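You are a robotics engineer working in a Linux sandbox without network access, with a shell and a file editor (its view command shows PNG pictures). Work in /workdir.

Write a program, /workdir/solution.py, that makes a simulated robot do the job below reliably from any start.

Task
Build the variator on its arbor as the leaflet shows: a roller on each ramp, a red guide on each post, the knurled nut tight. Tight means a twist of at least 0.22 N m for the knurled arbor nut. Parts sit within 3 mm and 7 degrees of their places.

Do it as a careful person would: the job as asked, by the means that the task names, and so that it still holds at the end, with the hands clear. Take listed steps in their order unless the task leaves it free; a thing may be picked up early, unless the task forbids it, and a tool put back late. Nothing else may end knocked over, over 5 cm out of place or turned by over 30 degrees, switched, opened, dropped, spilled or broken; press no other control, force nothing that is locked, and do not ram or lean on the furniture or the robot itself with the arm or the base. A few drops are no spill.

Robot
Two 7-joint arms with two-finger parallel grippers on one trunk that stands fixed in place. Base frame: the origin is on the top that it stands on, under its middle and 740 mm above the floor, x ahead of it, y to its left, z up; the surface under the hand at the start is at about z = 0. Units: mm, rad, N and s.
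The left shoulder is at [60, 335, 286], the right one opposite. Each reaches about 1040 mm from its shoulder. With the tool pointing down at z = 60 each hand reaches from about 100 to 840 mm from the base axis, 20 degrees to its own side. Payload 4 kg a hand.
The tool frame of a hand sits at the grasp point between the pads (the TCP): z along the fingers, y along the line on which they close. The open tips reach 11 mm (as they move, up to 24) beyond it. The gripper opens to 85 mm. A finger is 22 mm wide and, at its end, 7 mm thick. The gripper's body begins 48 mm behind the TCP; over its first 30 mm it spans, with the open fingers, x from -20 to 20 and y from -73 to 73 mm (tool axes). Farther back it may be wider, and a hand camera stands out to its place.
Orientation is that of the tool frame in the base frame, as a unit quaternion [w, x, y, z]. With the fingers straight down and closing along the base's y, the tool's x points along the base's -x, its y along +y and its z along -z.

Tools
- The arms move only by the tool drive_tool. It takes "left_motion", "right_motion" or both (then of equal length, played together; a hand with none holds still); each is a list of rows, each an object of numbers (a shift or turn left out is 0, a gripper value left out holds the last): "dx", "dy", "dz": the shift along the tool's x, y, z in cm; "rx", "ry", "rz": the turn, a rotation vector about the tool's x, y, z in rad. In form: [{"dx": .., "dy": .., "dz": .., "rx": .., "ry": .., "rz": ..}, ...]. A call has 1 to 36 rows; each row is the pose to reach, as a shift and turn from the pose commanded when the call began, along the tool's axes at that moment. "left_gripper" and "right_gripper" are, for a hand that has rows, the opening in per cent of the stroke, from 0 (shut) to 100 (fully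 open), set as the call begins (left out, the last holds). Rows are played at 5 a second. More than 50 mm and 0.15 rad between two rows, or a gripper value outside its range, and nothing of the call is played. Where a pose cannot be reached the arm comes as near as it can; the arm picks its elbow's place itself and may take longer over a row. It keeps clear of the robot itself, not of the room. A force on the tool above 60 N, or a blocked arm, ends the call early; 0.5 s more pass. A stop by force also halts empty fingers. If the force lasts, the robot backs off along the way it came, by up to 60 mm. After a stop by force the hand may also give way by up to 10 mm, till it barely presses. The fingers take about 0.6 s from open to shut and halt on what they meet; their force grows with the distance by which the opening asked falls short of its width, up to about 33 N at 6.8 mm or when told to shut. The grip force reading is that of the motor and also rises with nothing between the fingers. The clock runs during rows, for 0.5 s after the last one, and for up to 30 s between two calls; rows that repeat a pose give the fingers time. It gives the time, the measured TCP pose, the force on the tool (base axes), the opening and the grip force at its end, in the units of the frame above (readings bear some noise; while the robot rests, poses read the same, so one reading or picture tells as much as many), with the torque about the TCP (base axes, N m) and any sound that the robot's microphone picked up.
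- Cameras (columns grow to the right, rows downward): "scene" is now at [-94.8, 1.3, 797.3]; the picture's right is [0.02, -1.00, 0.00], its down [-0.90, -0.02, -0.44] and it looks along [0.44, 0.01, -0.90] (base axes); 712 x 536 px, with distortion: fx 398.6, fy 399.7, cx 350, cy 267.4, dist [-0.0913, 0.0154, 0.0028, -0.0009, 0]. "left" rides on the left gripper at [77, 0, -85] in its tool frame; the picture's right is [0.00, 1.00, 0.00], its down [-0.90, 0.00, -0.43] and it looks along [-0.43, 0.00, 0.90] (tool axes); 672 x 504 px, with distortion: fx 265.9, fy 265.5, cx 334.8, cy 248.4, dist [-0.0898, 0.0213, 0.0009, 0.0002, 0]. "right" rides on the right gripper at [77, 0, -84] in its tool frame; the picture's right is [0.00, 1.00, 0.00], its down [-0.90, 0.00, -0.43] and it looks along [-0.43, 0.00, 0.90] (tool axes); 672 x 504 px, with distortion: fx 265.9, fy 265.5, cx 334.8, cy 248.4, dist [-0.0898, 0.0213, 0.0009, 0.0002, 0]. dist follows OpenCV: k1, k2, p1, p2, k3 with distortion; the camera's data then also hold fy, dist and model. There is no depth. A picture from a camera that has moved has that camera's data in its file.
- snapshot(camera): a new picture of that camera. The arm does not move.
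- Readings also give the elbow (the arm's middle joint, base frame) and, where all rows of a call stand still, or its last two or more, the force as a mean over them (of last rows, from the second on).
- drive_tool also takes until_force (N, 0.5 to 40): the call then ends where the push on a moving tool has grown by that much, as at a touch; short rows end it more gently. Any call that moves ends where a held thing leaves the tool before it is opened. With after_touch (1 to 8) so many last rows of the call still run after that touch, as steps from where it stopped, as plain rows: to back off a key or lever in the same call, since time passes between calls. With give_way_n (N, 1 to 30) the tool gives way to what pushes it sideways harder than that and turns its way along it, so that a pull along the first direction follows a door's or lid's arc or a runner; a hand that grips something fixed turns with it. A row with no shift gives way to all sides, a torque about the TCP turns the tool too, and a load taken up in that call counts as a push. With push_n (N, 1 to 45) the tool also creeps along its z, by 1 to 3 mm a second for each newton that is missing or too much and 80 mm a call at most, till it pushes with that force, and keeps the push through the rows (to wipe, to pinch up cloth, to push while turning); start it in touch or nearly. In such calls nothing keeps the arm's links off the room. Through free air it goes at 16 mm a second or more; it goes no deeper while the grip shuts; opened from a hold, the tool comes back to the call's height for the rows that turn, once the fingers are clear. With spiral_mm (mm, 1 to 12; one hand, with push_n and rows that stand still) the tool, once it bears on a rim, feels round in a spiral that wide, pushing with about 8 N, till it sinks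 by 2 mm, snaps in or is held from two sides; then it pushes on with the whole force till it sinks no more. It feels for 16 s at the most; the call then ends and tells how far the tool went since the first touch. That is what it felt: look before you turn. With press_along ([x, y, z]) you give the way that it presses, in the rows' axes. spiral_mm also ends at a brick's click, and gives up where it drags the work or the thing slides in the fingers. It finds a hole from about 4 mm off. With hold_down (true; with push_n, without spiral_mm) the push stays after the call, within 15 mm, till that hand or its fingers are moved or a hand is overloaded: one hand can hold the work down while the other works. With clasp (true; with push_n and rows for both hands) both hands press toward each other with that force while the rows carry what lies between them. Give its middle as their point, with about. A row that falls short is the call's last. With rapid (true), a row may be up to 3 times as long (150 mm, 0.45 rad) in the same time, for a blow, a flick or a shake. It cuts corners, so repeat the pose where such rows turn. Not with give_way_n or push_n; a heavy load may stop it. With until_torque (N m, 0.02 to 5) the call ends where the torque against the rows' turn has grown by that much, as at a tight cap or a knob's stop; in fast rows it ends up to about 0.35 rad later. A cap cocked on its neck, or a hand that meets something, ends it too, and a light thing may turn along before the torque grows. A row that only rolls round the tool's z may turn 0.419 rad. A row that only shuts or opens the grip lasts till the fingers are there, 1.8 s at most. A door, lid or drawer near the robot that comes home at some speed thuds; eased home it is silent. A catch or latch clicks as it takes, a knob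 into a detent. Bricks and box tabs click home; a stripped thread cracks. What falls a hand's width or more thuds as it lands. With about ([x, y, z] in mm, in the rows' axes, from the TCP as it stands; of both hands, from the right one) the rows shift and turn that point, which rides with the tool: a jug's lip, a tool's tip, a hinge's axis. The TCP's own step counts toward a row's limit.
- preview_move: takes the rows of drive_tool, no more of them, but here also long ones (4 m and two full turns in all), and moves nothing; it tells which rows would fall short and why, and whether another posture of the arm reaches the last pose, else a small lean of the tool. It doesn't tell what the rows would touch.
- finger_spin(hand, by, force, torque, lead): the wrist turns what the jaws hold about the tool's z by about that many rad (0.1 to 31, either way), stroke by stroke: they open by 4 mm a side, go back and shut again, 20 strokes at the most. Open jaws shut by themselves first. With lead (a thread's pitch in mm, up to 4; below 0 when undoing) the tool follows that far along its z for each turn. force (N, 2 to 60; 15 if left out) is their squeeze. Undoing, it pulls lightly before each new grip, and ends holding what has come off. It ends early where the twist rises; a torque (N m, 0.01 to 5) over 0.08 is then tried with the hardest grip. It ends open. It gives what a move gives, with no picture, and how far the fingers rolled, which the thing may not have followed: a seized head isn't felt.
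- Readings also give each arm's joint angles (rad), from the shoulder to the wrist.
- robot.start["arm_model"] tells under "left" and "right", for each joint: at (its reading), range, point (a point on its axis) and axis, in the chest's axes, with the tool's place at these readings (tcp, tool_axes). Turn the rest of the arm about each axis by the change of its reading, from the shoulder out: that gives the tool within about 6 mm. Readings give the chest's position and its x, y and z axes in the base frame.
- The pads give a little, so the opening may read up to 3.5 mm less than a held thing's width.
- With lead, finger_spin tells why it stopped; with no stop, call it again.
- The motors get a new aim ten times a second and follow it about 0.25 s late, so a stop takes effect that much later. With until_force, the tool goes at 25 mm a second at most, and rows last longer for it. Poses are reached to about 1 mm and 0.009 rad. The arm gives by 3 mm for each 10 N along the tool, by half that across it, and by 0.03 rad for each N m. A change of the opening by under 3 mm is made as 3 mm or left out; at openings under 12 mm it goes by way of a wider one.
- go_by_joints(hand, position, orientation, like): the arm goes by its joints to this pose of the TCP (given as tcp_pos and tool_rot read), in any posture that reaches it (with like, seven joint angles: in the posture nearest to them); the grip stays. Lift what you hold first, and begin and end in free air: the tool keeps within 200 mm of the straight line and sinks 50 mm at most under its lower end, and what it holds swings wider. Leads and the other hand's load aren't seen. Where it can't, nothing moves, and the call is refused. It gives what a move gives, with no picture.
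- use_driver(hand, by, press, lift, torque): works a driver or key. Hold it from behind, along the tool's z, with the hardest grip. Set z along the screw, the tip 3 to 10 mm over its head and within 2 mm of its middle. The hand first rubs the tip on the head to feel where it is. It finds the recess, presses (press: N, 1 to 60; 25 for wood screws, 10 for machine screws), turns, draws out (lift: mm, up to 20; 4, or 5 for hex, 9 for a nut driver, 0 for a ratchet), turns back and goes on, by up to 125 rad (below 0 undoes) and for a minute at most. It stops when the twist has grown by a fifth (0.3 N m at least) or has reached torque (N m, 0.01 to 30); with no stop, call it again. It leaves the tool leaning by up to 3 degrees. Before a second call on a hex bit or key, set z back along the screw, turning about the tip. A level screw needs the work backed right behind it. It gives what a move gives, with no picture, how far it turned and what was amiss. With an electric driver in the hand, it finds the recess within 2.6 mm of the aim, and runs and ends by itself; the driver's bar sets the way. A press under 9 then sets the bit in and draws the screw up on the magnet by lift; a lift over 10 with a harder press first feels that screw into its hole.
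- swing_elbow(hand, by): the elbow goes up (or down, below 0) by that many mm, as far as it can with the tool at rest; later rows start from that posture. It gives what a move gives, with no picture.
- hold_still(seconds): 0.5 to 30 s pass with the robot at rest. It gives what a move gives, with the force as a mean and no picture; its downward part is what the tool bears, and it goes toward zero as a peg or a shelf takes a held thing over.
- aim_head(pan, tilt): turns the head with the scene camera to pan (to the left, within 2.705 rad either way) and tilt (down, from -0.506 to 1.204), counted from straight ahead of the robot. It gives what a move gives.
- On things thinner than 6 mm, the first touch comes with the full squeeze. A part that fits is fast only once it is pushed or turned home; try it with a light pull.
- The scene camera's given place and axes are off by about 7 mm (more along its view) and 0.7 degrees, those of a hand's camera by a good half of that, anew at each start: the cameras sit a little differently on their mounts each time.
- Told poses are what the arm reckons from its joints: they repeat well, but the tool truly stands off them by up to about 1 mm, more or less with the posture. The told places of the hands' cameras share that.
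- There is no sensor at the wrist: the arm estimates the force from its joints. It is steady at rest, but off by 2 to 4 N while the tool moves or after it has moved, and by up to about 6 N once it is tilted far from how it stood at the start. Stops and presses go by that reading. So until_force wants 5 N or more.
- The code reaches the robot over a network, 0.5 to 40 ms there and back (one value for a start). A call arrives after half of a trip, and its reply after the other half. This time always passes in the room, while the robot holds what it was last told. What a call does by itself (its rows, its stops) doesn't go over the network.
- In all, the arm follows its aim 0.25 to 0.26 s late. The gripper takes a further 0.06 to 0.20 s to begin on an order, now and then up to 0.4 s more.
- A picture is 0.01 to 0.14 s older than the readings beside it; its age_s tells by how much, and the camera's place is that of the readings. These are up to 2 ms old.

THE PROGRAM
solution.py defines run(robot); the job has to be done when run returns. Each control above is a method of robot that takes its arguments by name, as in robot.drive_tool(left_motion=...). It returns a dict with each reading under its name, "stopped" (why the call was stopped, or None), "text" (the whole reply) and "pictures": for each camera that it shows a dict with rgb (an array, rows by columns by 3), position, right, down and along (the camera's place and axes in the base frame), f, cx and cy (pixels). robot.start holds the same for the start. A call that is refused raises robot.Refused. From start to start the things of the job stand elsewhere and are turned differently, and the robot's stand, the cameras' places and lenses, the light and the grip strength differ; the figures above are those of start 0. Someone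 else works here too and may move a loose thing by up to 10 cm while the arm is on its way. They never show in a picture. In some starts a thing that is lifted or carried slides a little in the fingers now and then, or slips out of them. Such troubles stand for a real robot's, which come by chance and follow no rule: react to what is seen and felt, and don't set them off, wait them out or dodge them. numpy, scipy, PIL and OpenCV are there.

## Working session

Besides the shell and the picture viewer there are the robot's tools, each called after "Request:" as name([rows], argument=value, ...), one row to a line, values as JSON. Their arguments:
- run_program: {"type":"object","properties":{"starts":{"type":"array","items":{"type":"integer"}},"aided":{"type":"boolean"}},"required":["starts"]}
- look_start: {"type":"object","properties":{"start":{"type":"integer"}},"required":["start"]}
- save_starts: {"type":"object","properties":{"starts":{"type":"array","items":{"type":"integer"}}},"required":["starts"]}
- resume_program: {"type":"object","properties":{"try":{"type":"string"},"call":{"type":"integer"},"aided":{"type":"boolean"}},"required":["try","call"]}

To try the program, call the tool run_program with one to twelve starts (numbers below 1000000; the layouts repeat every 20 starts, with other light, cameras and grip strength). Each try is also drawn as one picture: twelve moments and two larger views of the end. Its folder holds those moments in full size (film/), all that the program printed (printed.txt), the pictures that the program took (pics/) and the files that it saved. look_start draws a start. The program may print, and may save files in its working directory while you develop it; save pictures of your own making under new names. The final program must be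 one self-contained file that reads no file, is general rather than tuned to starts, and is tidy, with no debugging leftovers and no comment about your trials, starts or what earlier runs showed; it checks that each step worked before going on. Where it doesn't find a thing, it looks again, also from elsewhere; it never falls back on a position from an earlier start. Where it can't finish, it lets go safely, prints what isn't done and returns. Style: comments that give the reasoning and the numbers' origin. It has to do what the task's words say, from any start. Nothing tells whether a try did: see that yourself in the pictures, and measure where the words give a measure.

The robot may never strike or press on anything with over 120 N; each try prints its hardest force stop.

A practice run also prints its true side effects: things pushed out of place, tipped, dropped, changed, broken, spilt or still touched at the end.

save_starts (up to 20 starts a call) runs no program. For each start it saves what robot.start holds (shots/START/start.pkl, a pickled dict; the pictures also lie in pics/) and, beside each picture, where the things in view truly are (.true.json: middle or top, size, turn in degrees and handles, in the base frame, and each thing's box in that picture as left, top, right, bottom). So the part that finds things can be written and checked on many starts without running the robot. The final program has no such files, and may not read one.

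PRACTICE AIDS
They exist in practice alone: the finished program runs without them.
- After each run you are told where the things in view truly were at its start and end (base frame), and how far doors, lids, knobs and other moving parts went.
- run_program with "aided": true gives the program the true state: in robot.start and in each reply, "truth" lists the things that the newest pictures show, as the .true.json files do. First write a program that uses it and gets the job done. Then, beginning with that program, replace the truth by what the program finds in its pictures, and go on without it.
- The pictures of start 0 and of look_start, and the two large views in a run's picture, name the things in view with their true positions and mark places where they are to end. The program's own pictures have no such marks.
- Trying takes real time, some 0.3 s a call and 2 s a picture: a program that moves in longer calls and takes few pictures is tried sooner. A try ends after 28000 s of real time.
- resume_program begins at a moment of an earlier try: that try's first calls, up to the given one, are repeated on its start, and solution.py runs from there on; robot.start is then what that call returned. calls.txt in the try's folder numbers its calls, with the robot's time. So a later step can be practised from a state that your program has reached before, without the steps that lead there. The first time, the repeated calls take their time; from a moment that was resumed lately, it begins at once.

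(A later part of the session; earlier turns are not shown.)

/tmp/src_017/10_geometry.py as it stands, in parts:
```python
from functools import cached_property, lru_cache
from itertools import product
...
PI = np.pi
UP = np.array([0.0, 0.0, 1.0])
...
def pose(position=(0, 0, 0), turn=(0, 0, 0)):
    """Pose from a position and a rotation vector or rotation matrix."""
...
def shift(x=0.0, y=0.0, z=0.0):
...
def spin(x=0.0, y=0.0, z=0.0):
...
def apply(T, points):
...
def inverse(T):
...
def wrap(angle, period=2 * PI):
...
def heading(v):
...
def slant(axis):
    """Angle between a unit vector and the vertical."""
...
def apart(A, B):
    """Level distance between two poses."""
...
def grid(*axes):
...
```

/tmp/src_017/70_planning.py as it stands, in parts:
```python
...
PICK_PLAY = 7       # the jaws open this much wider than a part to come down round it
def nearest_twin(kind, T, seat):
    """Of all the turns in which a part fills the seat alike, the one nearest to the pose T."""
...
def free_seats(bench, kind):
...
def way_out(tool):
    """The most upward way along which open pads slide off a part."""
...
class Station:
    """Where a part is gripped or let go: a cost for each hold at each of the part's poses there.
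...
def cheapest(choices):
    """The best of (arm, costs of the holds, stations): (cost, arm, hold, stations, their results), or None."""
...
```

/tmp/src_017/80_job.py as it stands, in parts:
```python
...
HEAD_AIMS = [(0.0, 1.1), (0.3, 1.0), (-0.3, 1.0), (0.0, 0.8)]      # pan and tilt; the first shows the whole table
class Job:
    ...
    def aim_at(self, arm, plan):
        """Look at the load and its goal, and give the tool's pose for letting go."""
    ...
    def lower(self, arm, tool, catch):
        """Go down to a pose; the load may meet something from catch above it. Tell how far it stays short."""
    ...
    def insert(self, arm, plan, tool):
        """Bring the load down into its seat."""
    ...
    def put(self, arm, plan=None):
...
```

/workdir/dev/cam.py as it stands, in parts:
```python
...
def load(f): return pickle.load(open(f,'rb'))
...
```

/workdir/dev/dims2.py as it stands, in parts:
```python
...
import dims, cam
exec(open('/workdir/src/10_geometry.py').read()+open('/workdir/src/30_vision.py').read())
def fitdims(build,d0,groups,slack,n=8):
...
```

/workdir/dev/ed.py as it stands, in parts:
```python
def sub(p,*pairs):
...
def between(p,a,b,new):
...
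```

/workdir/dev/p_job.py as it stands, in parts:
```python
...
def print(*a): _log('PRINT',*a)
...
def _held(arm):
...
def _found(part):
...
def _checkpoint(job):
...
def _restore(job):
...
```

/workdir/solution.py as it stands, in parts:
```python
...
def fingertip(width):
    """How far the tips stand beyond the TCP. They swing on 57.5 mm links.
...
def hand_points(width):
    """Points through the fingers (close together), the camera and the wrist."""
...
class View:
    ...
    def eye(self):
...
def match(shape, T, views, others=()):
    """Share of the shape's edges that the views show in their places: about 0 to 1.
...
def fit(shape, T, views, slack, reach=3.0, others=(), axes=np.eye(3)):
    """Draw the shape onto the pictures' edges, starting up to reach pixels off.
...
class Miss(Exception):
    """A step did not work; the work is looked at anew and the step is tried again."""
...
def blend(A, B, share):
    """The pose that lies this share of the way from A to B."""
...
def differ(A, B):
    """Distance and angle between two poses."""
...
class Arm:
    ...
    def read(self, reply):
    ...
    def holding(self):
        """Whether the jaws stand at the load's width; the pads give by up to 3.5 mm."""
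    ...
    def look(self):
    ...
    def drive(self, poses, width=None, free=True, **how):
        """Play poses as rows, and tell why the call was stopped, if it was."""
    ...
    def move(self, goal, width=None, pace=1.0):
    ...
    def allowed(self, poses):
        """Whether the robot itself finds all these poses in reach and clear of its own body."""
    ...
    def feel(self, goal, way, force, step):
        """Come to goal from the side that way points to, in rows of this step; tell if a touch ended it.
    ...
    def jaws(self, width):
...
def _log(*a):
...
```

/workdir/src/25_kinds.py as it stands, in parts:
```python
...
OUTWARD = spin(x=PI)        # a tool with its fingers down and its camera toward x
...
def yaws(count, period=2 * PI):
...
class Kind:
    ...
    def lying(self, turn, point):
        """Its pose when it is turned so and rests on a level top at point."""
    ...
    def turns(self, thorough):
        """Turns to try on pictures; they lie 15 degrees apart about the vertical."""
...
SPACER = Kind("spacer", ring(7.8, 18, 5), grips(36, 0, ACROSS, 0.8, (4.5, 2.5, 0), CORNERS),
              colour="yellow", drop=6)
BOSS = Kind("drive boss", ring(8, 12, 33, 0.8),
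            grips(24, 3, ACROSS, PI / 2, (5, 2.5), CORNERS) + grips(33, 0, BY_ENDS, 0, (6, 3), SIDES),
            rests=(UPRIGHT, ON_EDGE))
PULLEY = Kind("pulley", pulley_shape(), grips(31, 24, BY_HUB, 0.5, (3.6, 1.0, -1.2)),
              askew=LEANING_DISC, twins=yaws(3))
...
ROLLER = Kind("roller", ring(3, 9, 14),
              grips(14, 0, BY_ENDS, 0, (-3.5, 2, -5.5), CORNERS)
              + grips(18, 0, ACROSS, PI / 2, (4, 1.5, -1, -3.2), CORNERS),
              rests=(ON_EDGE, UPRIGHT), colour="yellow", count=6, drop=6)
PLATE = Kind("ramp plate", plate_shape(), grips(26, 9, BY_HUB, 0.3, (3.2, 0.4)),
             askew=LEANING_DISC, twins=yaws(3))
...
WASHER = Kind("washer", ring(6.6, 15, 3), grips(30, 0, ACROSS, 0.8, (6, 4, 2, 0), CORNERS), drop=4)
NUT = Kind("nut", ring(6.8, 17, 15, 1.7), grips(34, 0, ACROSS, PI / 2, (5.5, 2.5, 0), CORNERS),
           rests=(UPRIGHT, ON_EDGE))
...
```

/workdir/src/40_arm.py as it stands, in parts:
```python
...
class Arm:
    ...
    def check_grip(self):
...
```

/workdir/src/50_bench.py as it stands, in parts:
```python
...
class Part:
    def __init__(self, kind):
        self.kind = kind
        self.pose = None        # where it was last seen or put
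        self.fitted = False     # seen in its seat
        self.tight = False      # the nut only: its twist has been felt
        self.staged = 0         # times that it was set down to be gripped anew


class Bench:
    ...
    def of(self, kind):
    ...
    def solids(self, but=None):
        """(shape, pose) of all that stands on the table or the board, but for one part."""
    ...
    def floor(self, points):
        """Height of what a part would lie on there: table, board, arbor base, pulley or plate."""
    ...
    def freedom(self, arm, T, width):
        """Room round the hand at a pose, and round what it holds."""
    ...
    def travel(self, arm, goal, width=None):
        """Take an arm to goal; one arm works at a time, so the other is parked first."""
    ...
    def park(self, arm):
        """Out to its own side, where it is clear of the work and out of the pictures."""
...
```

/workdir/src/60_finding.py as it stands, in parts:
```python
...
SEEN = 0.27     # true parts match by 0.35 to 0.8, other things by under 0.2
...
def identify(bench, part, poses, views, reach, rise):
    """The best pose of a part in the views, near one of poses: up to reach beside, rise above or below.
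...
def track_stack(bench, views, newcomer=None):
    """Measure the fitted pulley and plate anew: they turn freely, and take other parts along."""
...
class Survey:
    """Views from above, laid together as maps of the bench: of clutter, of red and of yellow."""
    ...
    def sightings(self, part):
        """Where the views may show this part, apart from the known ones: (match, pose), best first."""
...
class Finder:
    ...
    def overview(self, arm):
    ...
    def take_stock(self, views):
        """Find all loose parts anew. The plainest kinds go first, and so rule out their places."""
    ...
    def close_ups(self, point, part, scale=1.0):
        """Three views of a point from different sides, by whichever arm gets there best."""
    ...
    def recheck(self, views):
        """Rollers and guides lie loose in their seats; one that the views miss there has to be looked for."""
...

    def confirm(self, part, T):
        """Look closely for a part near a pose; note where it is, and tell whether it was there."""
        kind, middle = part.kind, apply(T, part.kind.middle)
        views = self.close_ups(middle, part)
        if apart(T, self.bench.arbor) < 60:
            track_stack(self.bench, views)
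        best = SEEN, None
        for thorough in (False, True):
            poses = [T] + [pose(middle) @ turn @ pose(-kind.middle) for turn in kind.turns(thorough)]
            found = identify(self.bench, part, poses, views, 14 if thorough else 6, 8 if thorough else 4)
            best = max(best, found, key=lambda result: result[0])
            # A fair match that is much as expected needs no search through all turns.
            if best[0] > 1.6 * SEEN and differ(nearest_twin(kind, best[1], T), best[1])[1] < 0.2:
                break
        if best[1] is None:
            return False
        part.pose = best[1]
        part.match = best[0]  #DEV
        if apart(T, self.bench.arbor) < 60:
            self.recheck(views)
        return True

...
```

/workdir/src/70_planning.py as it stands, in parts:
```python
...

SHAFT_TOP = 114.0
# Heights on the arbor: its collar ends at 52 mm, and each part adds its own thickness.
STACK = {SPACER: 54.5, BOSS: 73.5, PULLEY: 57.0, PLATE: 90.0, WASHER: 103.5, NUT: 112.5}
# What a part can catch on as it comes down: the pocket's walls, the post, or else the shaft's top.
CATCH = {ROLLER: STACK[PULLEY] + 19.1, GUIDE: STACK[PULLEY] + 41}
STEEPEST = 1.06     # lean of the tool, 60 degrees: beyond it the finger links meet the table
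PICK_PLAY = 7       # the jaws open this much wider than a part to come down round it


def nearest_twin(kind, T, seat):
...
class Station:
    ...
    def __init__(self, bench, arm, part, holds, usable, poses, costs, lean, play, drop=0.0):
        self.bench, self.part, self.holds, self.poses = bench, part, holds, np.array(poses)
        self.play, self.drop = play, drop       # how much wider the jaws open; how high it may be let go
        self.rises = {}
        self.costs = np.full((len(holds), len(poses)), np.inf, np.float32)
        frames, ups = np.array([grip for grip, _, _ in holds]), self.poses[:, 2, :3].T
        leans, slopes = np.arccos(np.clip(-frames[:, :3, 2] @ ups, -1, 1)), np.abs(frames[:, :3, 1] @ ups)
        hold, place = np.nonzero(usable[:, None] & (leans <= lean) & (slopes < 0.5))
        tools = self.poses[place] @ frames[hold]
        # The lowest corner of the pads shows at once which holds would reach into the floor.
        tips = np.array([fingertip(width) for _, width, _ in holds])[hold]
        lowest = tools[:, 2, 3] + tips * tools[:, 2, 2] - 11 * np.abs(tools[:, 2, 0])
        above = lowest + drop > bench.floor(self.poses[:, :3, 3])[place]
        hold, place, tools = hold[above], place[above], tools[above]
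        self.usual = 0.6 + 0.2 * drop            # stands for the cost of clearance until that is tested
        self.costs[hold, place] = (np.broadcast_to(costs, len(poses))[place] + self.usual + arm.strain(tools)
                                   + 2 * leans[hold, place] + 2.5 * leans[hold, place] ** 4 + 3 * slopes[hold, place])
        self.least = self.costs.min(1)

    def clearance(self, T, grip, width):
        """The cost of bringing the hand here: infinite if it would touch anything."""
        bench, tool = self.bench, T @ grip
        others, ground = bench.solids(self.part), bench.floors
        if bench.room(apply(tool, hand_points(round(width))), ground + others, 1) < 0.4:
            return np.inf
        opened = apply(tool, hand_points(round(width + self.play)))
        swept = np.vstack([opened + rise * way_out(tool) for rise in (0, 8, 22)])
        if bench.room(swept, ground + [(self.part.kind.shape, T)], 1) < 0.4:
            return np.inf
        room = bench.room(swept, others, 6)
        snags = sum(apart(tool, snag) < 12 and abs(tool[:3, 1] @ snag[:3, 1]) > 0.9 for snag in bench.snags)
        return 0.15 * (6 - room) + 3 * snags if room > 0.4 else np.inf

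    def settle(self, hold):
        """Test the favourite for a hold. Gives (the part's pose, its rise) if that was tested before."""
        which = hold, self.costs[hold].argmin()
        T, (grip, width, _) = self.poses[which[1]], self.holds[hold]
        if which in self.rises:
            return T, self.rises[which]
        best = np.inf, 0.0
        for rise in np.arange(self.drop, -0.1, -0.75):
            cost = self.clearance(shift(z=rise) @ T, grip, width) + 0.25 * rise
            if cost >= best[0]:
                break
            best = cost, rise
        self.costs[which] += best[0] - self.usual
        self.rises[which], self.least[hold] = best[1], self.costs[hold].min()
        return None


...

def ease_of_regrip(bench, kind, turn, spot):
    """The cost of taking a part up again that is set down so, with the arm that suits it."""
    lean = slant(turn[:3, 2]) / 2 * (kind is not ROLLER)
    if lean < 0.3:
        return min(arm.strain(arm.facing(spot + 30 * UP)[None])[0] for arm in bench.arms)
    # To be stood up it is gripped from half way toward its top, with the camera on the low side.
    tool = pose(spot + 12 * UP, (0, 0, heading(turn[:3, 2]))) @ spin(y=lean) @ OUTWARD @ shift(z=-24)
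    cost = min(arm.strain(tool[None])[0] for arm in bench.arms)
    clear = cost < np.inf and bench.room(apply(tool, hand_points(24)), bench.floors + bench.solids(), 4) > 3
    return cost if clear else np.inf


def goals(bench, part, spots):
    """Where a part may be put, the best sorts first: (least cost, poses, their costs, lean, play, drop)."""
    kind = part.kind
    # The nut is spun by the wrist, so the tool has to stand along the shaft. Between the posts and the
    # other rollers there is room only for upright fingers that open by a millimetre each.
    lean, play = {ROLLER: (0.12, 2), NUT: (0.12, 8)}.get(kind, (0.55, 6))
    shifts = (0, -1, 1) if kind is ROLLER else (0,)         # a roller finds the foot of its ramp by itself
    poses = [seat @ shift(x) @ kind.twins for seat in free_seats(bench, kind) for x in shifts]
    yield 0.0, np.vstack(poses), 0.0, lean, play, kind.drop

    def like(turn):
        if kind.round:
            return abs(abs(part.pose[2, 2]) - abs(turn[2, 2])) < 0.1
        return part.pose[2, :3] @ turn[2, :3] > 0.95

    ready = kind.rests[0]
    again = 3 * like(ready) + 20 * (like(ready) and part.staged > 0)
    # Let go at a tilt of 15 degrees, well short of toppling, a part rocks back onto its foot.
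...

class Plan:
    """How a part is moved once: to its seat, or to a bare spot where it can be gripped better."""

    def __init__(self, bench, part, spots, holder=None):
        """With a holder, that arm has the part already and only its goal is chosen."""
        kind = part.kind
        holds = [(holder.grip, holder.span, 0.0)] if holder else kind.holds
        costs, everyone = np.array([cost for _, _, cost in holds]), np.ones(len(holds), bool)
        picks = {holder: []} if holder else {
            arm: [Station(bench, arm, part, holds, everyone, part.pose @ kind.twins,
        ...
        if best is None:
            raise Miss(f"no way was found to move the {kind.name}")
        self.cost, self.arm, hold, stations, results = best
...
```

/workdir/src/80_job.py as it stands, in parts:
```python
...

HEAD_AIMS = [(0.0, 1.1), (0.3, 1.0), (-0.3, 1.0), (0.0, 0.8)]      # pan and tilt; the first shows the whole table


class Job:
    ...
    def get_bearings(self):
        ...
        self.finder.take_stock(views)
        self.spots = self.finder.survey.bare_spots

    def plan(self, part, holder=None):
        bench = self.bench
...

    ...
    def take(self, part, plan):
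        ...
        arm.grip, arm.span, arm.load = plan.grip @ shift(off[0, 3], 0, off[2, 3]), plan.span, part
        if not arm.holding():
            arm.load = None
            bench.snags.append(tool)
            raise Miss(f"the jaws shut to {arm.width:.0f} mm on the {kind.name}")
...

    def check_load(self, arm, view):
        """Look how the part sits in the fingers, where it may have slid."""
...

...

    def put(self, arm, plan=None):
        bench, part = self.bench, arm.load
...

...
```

```bash
cd /workdir && python - <<'EOF'
exec(open('/workdir/dev/ed.py').read())
# ---- heights move to the kit, since the finder needs them too
sub('70_planning.py',
("""SHAFT_TOP = 114.0
# Heights on the arbor: its collar ends at 52 mm, and each part adds its own thickness.
STACK = {SPACER: 54.5, BOSS: 73.5, PULLEY: 57.0, PLATE: 90.0, WASHER: 103.5, NUT: 112.5}
""",""),
("""        self.bench, self.part, self.holds, self.poses = bench, part, holds, np.array(poses)
""","""        self.bench, self.arm, self.part, self.holds, self.poses = bench, arm, part, holds, np.array(poses)
"""),
("above = lowest + drop > bench","above = lowest + drop + GRAZE > bench"),
("""PICK_PLAY = 7       # the jaws open this much wider than a part to come down round it
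""","""PICK_PLAY = 7       # the jaws open this much wider than a part to come down round it
GRAZE = 0.7         # the tips may bear on the floor by this much; the arm gives 0.3 mm for each N
"""))
between('70_planning.py','        bench, tool = self.bench, T @ grip','    def settle','''        bench, tool = self.bench, T @ grip
        others, shut = bench.solids(self.part), apply(tool, hand_points(round(width)))
        if bench.room(shut, others, 1) < 0.4 or bench.room(shut, bench.floors, 1) < -GRAZE:
            return np.inf
        opened = apply(tool, hand_points(round(width + self.play)))
        swept = np.vstack([opened + rise * way_out(tool) for rise in (0, 8, 22)])
        room = bench.room(swept, others, 6)
        if room < 0.4 or bench.room(swept, [(self.part.kind.shape, T)], 1) < 0.4:
            return np.inf
        # The robot stops an arm some 15 to 30 mm short of its own body.
        aloof = bench.room(apply(tool, hand_points(85)), bench.body, 32)
        snags = sum(apart(tool, snag) < 12 and abs(tool[:3, 1] @ snag[:3, 1]) > 0.9 for snag in bench.snags)
        barred = sum(np.less(differ(tool, T), (70, 0.4)).all() for T in self.arm.barred)
        return 0.15 * (6 - room) + 0.3 * (32 - aloof) + 3 * snags + 8 * barred

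''')
sub('70_planning.py',
("""def ease_of_regrip(""",'''def reach_for(bench, part, holds, lean, play):
    """The best way to get at a part that stays where it is: (arm, grip, width)."""
    costs, everyone = np.array([cost for _, _, cost in holds]), np.ones(len(holds), bool)
    poses = part.pose @ (part.kind.twins if play else np.eye(4)[None])
    best = cheapest([(arm, costs, [Station(bench, arm, part, holds, everyone, poses,
                                           0.6 * (arm is not bench.active), lean, play)]) for arm in bench.arms])
    if best is None:
        raise Miss(f"no way was found to get at the {part.kind.name}")
    _, arm, hold, _, [(T, _)] = best
    return arm, inverse(part.pose) @ T @ holds[hold][0], holds[hold][1]


def pokes(part):
    """Holds with shut jaws whose tips stand just above the part's highest point."""
    cloud = apply(part.pose, part.kind.cloud)
    top = cloud[cloud[:, 2] > cloud[:, 2].max() - 0.7].mean(0)
    return [(inverse(part.pose) @ pose(top + 2 * UP) @ turn @ spin(y=lean) @ OUTWARD
             @ shift(x, y, -fingertip(0) - 11 * np.tan(abs(lean))), 0, 0.1 * np.hypot(x, y))
            for turn, (lean, x, y) in product(yaws(12), grid([0, -0.5, 0.5], [0, -8, 8], [0, -4, 4]))]


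def ease_of_regrip('''),
("""def goals(bench, part, spots):""","def goals(bench, part, spots, aside):"),
("""    yield 0.0, np.vstack(poses), 0.0, lean, play, kind.drop
""","""    if not aside:
        yield 0.0, np.vstack(poses), 0.0, lean, play, kind.drop
"""),
("def __init__(self, bench, part, spots, holder=None):","def __init__(self, bench, part, spots, holder=None, aside=False):"),
('''"""With a holder, that arm has the part already and only its goal is chosen."""''','''"""With a holder, that arm has the part already and only its goal is chosen. aside rules out the seat."""'''),
("goals(bench, part, spots):\n            if best","goals(bench, part, spots, aside):\n            if best"),
("""            raise Miss(f"no way was found to move the {kind.name}")""","""            raise Stuck(f"no way was found to move the {kind.name}")"""),
("""class Plan:""",'''class Stuck(Miss):
    """The fingers have no room round a part."""


class Plan:'''))
open('src/25_kinds.py','a').write('''
SHOULDER, SHAFT_TOP = 98.5, 114.0       # where the shaft narrows to its thread, and where that ends
# Heights on the arbor: its collar ends at 52 mm, and each part adds its own thickness.
STACK = {SPACER: 54.5, BOSS: 73.5, PULLEY: 57.0, PLATE: 90.0, WASHER: 103.5, NUT: 112.5}
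''')
between('60_finding.py','    def confirm(self','ZZZ' and None,'''    def confirm(self, part, *guesses):
        """Look closely for a part near some poses; note where it is, and tell whether it was there."""
        bench, kind = self.bench, part.kind
        views = self.close_ups(np.mean([apply(T, kind.middle) for T in guesses], axis=0), part)
        at_arbor = apart(guesses[0], bench.arbor) < 60
        if at_arbor:
            track_stack(bench, views, part if part.pose is guesses[0] else None)
        best = SEEN, None
        for thorough, T in product((False, True), guesses):
            poses = [T] + [pose(apply(T, kind.middle)) @ turn @ pose(-kind.middle) for turn in kind.turns(thorough)]
            found = identify(bench, part, poses, views, 14 if thorough else 6, 8 if thorough else 4)
            best = max(best, found, key=lambda result: result[0])
            # A fair match that is much as expected needs no search through all turns.
            if best[0] > 1.6 * SEEN and differ(nearest_twin(kind, best[1], T), best[1])[1] < 0.2:
                break
        part.pose = best[1]
        part.match = best[0]  #DEV
        if at_arbor and part.pose is not None:
            self.recheck(views)
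        return part.pose is not None

    def on_shaft(self, part):
        """A ring that falls over the arbor may slide down to its seat, or hang on the way."""
        kind = part.kind
        if kind not in STACK:
            return False
        seat, foot = STACK[kind], kind.cloud[:, 2].min()
        heights = np.arange(seat, max(SHOULDER - foot, seat + 8) + 8, 15)
        return self.confirm(part, *(self.bench.arbor @ shift(z=height) for height in heights))

    def locate(self, part):
        """Make sure of a part's pose, wherever it has got to."""
        last = part.pose
        if last is not None:
            if self.confirm(part, last) or (apart(last, self.bench.arbor) < 70 and self.on_shaft(part)):
                return
            print(f"The {part.kind.name} is not where it was; looking round there.")
            nearby = Survey(self.bench, self.close_ups(last[:3, 3], part, 2.2))
            if any(self.confirm(part, T) for _, T in nearby.sightings(part)[:2]):
                return
        print(f"Looking for the {part.kind.name} all over the bench.")
        arms = sorted(self.bench.arms, key=lambda arm: arm is not self.bench.active)
        self.take_stock([view for arm in arms for view in self.overview(arm)])
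        part.pose = None
        if not (any(self.confirm(part, T) for _, T in self.survey.sightings(part)[:4]) or self.on_shaft(part)):
            raise Miss(f"the {part.kind.name} was not found")
''')
between('80_job.py','    def plan(self, part','    def check_load','''    def plan(self, part, holder=None, aside=False):
        bench = self.bench
        spots = [spot for spot in self.spots if bench.room(spot + grid([0], [0], [10, 60]), bench.solids(part)) >= 30]
        return Plan(bench, part, spots, holder, aside)

    # -- one move of a part

    def grasp(self, part, arm, grip, span):
        """Bring open fingers down round a part and shut them."""
        bench, kind = self.bench, part.kind
        tool = part.pose @ grip
        above = pose(32 * way_out(tool))
        bench.travel(arm, above @ tool, span + PICK_PLAY)
        if not arm.allowed([blend(above @ tool, tool, share) for share in (0.5, 1)]):
            arm.barred.append(tool)
            raise Miss(f"the {arm.name} arm cannot get down to the {kind.name} that way")
        # The last look before the grip is taken in the same posture, so the arm's own errors drop out.
        view, others = arm.look(), bench.solids(part)
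        T = fit(kind.shape, part.pose, [view], (1, 1, 0, 0, 0, 0.04), 4, others)
        score = match(kind.shape, T, [view], others)
        _log('  hover', T[:3, 3] - part.pose[:3, 3], 'score %.2f' % score)  #DEV
        if score < 0.7 * SEEN:
            bench.snags.append(tool)
            raise Miss(f"the {kind.name} is no longer seen where it was")
        part.pose, tool = T, T @ grip
        arm.move(blend(tool, above @ tool, 0.75), pace=0.2)
        arm.feel(tool, way_out(tool), 10, 4)
        if (arm.tcp[:3, 3] - tool[:3, 3]) @ way_out(tool) > 1.5:
            bench.snags.append(tool)
            raise Miss(f"the fingers met something beside the {kind.name}")
        # The pads will centre the part and square it up; along them it stays as it stands.
        off = inverse(tool) @ arm.tcp
        arm.jaws(0)
        _log('  grip', arm.tcp[:3, 3] - tool[:3, 3], 'width', arm.width, span, arm.force)  #DEV
        arm.grip, arm.span = grip @ shift(off[0, 3], 0, off[2, 3]), span
        if not arm.holding():
            bench.snags.append(tool)
            raise Miss(f"the jaws shut to {arm.width:.0f} mm on the {kind.name}")

    def lift(self, arm):
        """Raise the load clear of its neighbours and, if it is on the shaft, of that."""
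        T, height = arm.aim @ inverse(arm.grip), 30
        if apart(T, self.bench.arbor) < 12:
            height = max(height, SHAFT_TOP + 6 - apply(T, arm.load.kind.cloud)[:, 2].min())
        arm.move(shift(z=height) @ arm.aim, pace=0.15)

    def release(self, arm, play, height=30):
        arm.load = None
        arm.jaws(arm.span + play)
        arm.move(pose(height * way_out(arm.aim)) @ arm.aim, pace=0.2)

''')
sub('80_job.py',
("""        if not arm.holding():
            raise Miss(f"the {kind.name} has slipped out of the fingers")
        held,""","""        arm.check_grip()
        held,"""))
between('80_job.py','    def put(self',None,'''    def put(self, arm, plan):
        part = arm.load
        foot = apply(plan.goal, part.kind.cloud)[:, 2].min()
        height = SHAFT_TOP + 12 - foot if plan.seating else 25
        self.bench.travel(arm, shift(z=height) @ plan.goal @ arm.grip)
        tool = self.aim_at(arm, plan)
        _log('  put', 'seat' if plan.seating else 'stage', (tool @ inverse(arm.grip))[:3, 3], 'rise', plan.rise, 'lean %.2f' % slant(-tool[:3, 2]))  #DEV
        if not plan.seating:
            if self.lower(arm, shift(z=0.9) @ tool, 2) > 3:
                self.spots = [spot for spot in self.spots if apart(pose(spot), plan.goal) > 20]
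                raise Miss(f"something is in the way where the {part.kind.name} was to be set down")
            part.staged += 1
        elif part.kind is NUT:
            # The nut comes to rest on the thread about 8 mm above its seat.
            arm.move(shift(z=arm.aim[2, 3] - tool[2, 3] - 3) @ tool, pace=0.2)
            arm.feel(tool, UP, 6, 1.5)
            _log('  nut down', arm.tcp[:3, 3] - tool[:3, 3], arm.force)  #DEV
            return self.tighten(arm, part)
        else:
            self.insert(arm, plan, tool)
        arm.look()  #DEV
        part.pose = shift(z=-plan.rise) @ tool @ inverse(arm.grip)
        self.release(arm, plan.play, max(height, 25))

    # -- the nut

    def tighten(self, arm, nut):
        """Spin the nut down until the twist has risen. Whether it is home then is seen afterwards."""
        arm.load, nut.tight = None, False
        # The hand follows the thread's lead, also if the nut does not, so it stops just under the seat.
        while not nut.tight and (arm.tcp @ inverse(arm.grip))[2, 3] > STACK[NUT] - 1.5:
            height = arm.tcp[2, 3]
            reply = arm.read(self.robot.finger_spin(hand=arm.name, by=12.5, lead=PITCH, torque=TWIST))
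            _log('  spin', (arm.tcp @ inverse(arm.grip))[:3, 3], arm.force, arm.width, {k: v for k, v in reply.items() if k in ('stopped', 'fingers rolled', 'strokes')})  #DEV
            nut.tight = "torque asked for" in (reply["stopped"] or "")
            if reply["stopped"] or arm.tcp[2, 3] > height - 0.5:
                break
        nut.pose = self.bench.arbor @ shift(z=max(STACK[NUT], (arm.tcp @ inverse(arm.grip))[2, 3]))
        arm.move(shift(z=30) @ arm.aim, pace=0.2)

    def work_nut(self, nut):
        """The nut is on the shaft but not home and tight: turn it on, or take it off to start it anew."""
        arm, *hold = reach_for(self.bench, nut, NUT.holds, 0.2, PICK_PLAY)
        self.grasp(nut, arm, *hold)
        if not nut.tight and nut.pose[2, 3] < STACK[NUT] + 6:
            return self.tighten(arm, nut)
        nut.tight = False
        for _ in range(6):      # its three or so calls' worth of thread, with some to spare
            reply = arm.read(self.robot.finger_spin(hand=arm.name, by=-12.5, lead=-PITCH))
            _log('  undo', (arm.tcp @ inverse(arm.grip))[:3, 3], arm.force, arm.width, reply['stopped'])  #DEV
            if reply["stopped"]:
                break
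        if not arm.holding():
            raise Miss("the nut did not come off")
        arm.load = nut
        self.lift(arm)

    # -- putting things right

    def poke(self, part):
        """Where the fingers have no room round a part, drag it a little by its top."""
        bench, cloud = self.bench, apply(part.pose, part.kind.cloud)
        arm, grip, _ = reach_for(bench, part, pokes(part), 0.6, 0)
        tool = part.pose @ grip
        bench.travel(arm, shift(z=25) @ tool, 0)
        arm.move(shift(z=6) @ tool, pace=0.2)
        arm.feel(shift(z=-6) @ tool, UP, 6, 1.5)
        # The way with the most room for the part and the hand; each further time, the next best.
        points = np.vstack([cloud + 2 * UP, apply(arm.aim, hand_points(0))])
        ways = sorted((12 * T[:3, 0] for T in yaws(8)), key=lambda way: -sum(
            bench.room(points + share * way, bench.solids(part), 10) for share in (0.5, 1)))
        way = ways[part.poked % len(ways)]
        part.poked += 1
        arm.drive([pose(way * share) @ arm.aim for share in np.linspace(0, 1, 7)[1:]], free=False, until_force=15)
        _log('  poke', way, arm.tcp[:3, 3] - tool[:3, 3], arm.force)  #DEV
        arm.move(shift(z=30) @ arm.aim, pace=0.2)

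    def square_up(self):
        """The guides lock the plate to the pulley, so both can be turned to the leaflet's bearing by the hub."""
        bench, plate = self.bench, self.bench.of(PLATE)[0]
        turn = wrap(heading(bench.arbor[:3, 0]) - heading(plate.pose[:3, 0]), 2 * PI / 3)
        if abs(turn) < 0.06:        # half of the 7 degrees allowed
            return True
        _log('  square up %.1f' % np.degrees(turn))  #DEV
        arm, *hold = reach_for(bench, plate, PLATE.holds, 0.3, PICK_PLAY)
        self.grasp(plate, arm, *hold)
        moved = bench.arbor @ spin(z=turn) @ inverse(bench.arbor)
        arm.move(moved @ arm.aim, pace=0.2)
        for part in bench.parts:
            if part.fitted:
                part.pose = moved @ part.pose
        self.release(arm, PICK_PLAY)
        views = self.finder.close_ups(apply(plate.pose, PLATE.middle), plate)
        track_stack(bench, views)
        self.finder.recheck(views)
        return False

    def recover(self):
        """After a miss: note a lost part, loosen empty jaws, and draw the hand up out of the work."""
        bench, arm = self.bench, self.bench.active
        if arm is None:
            return
        if arm.load and not arm.holding():
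            part, arm.load = arm.load, None
            under = (arm.tcp @ inverse(arm.grip))[:3, 3]
            part.pose = part.kind.lying(part.kind.rests[0], [*under[:2], bench.floor(under[None])[0]])
        with suppress(Miss, self.robot.Refused):
            if not arm.load:
                arm.jaws(arm.width + 3)
            if bench.freedom(arm, arm.aim, arm.width) < 12:
                arm.move(pose(40 * way_out(arm.aim)) @ arm.aim, pace=0.2)

    # -- the whole

    def note_if_seated(self, part):
        """Mark a part as fitted if it was seen well within the 3 mm and 7 degrees of a free seat."""
        kind = part.kind
        for seat in free_seats(self.bench, kind):
            seat = nearest_twin(kind, part.pose, seat @ shift(-1.3 * (kind is ROLLER)))
            way, angle = differ(part.pose, seat)
            if way < 10:  #DEV
                _log('  seat off', part.pose[:3, 3] - seat[:3, 3], 'angle %.1f' % np.degrees(angle))  #DEV
            if way < 2.3 and angle < 0.1 and (part.tight or kind is not NUT):
                turn = heading((part.pose @ inverse(seat))[:3, 0]) * (kind in (PULLEY, PLATE))
                part.pose, part.fitted = seat @ spin(z=turn), True
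        return part.fitted

    def advance(self, part):
        """Look where a part is, and take it one move nearer to its seat."""
        bench, plan = self.bench, None
        if not (bench.active and bench.active.load):
            self.finder.locate(part)
            _found(part)  #DEV
            if self.note_if_seated(part):
                return
            if part.kind is NUT and apart(part.pose, bench.arbor) < 4 and slant(part.pose[:3, 2]) < 0.2:
                return self.work_nut(part)
            try:
                plan = self.plan(part)
            except Stuck as stuck:
                print(f"{stuck}; dragging it")
                return self.poke(part)
            _log('  plan', plan.arm.name, 'cost %.1f' % plan.cost, 'span', plan.span, 'seat' if plan.seating else 'stage', 'rise', plan.rise, 'lean %.2f' % slant(-(part.pose @ plan.grip)[:3, 2]), inverse(plan.grip)[:3, 3])  #DEV
            self.grasp(part, plan.arm, plan.grip, plan.span)
            plan.arm.load = part
            self.lift(plan.arm)
            _held(plan.arm)  #DEV
        arm = bench.active
        # A seat is so narrow that the hold counts as it really turned out.
        self.put(arm, plan if plan and not plan.seating else self.plan(part, arm))

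    def persist(self, step, tries):
        """Repeat a step until it tells that it is done."""
        for _ in range(tries):
            try:
                if step():
                    return True
            except (Miss, self.robot.Refused) as miss:
                print(miss)
                self.recover()
        return False

    def build(self):
        """Fit the parts in the leaflet's order. One that is later missed in its seat comes up again."""
        bench = self.bench
        for _ in range(2 * len(bench.parts)):
            _checkpoint(self)  #DEV
            part = next((part for part in bench.parts if not part.fitted), None)
            if part is None:
                return
            if part.kind is WASHER:
                self.persist(self.square_up, 3)
            # Turning a guide over takes up to three moves; the rest is for slips and misses.
            if not self.persist(lambda: self.advance(part) or part.fitted, 16):
                return

    def put_aside(self):
        """Set down what a hand still holds, and tell whether both are empty."""
        arm = self.bench.active
        if arm and arm.load:
            self.put(arm, self.plan(arm.load, arm, aside=True))
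        return True

    def clear_hands(self):
        if self.bench.active:
            self.bench.park(self.bench.active)
        return True


def run(robot):
    job = Job(robot)
    if _restore(job) or job.persist(job.get_bearings, 3):  #DEV
        job.build()  #DEV
        _after(job)  #DEV
    if False:  #DEV
        job.build()
    job.persist(job.put_aside, 4)
    job.persist(job.clear_hands, 3)
    undone = [part.kind.name for part in job.bench.parts if not part.fitted]
    print("Not fitted: " + ", ".join(undone) if undone else "The variator is built and its nut is tight.")
''')
sub('80_job.py',
("""        self.spots = self.finder.survey.bare_spots
""","""        self.spots = self.finder.survey.bare_spots
        return True
"""),
("""

HEAD_AIMS""","""
PITCH = 1.25        # of the arbor's thread
TWIST = 0.33        # N m
HEAD_AIMS"""))
sub('50_bench.py',("""        self.staged = 0         # times that it was set down to be gripped anew
""","""        self.staged = 0         # times that it was set down to be gripped anew
        self.poked = 0          # times that it was dragged for want of room
"""))
sub('10_geometry.py',("from functools","from contextlib import suppress\nfrom functools"))
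EOF
cat > dev/x_torque.py <<'EOF'
def _after(job):
    b=job.bench;nut=b.of(NUT)[0];R=job.robot
    if not nut.fitted: return
    arm,*hold=reach_for(b,nut,NUT.holds,.2,7);job.grasp(nut,arm,*hold)
    def yaw(): arm.look();return [(x['centre'][2],x['yaw']) for x in R.truth['all'] if x['name'].split()[-1] in('nut','plate')]
    _log('TORQUE 0',yaw())
    for t in(.22,.33,.5,.7,1.):
        r=arm.read(R.finger_spin(hand=arm.name,by=3,lead=1.25,torque=t))
        _log('TORQUE',t,r['fingers rolled'],r['strokes'],r['stopped'],r.get('sound'),yaw())
    arm.move(shift(z=30)@arm.aim,pace=.2)
EOF
cat >> dev/p_job.py <<'EOF'
def _stop(job): return False
EOF
python build.py rec p_job x_torque; python -m pyflakes solution.py 2>&1 | head; cat /tmp/t7.py
```

```text
1985 lines
python3.13: No module named pyflakes
exec(open('/workdir/dev/lib.py').read())
run='runs/015_start1';st=states(run)[0]
J=Job(Replay(run));b=J.bench
b.arbor=b.board=pose((360,90,0));b.leaflet=st['leaflet']
def stack(n):
    for p in b.parts: p.pose=None;p.fitted=False
    for p in b.parts[:n]:
        p.pose=free_seats(b,p.kind)[0]@shift(-1.3*(p.kind is ROLLER));p.fitted=True
stack(8)
seat=free_seats(b,ROLLER)[0];part=b.parts[8]
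names={id(p.kind.shape):p.kind.name for p in b.parts};names[id(ARBOR)]='arbor'
for grip,w,c in ROLLER.holds[:3]:
    T=min(seat@ROLLER.twins,key=lambda T:(T@grip)[2,2]+0.01*(T@grip)[:3,0]@seat[:3,0])
    for rise in (3.75,4.5,5.25,6):
        tool=shift(z=rise)@T@grip
        print(apply(inverse(seat),tool[:3,3]),rise,[(names.get(id(s),'?'),round(float(b.room(apply(tool,hand_points(16)),[(s,S)],5)),2)) for s,S in b.solids(part) if b.room(apply(tool,hand_points(16)),[(s,S)],5)<5])
for n in (3,4,5,6,7,8,9,10,11,12,13,14):
    stack(n);p=b.parts[n];p.pose=p.kind.lying(p.kind.rests[0],(260,-95,12+8*(p.kind in(PLATE,WASHER))))
    pl=Plan(b,p,[])
    print(p.kind.name,pl.arm.name,'%.1f'%pl.cost,pl.span,pl.seating,pl.rise,'catch %.1f'%pl.catch,'lean %.2f %.2f'%(slant(-(p.pose@pl.grip)[:3,2]),slant(-(pl.goal@pl.grip)[:3,2])),(inverse(pl.grip))[:3,3])
```

```bash
cd /workdir && ls && wc -l src/*.py dev/*.py && cat build.py
```

```text
build.py
dev
pics
resume.py
runs
shots
solution.py
src
start0
truths.txt
   186 src/10_geometry.py
   132 src/20_shapes.py
   100 src/25_kinds.py
   200 src/30_vision.py
   181 src/40_arm.py
   211 src/50_bench.py
   280 src/60_finding.py
   224 src/70_planning.py
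   386 src/80_job.py
    65 dev/ba.py
    27 dev/base.py
    51 dev/cam.py
    24 dev/col.py
    47 dev/dims.py
    67 dev/dims2.py
    10 dev/ed.py
    19 dev/fing.py
     8 dev/fix.py
    20 dev/kin.py
    76 dev/lib.py
    41 dev/p_job.py
    16 dev/p_reach.py
    28 dev/p_survey.py
    28 dev/rec.py
    10 dev/swiv.py
    19 dev/x_nut.py
    10 dev/x_torque.py
  2466 total
import sys,glob
s=''.join(open(f).read() for f in sorted(glob.glob('/workdir/src/*.py')))
if not sys.argv[1:]: s=''.join(l for l in s.splitlines(True) if '#DEV' not in l)
for t in sys.argv[1:]: s+='\n\n'+open(f'/workdir/dev/{t}.py').read()
open('/workdir/solution.py','w').write(s)
compile(s,'solution.py','exec'); print(len(s.splitlines()),'lines')
```

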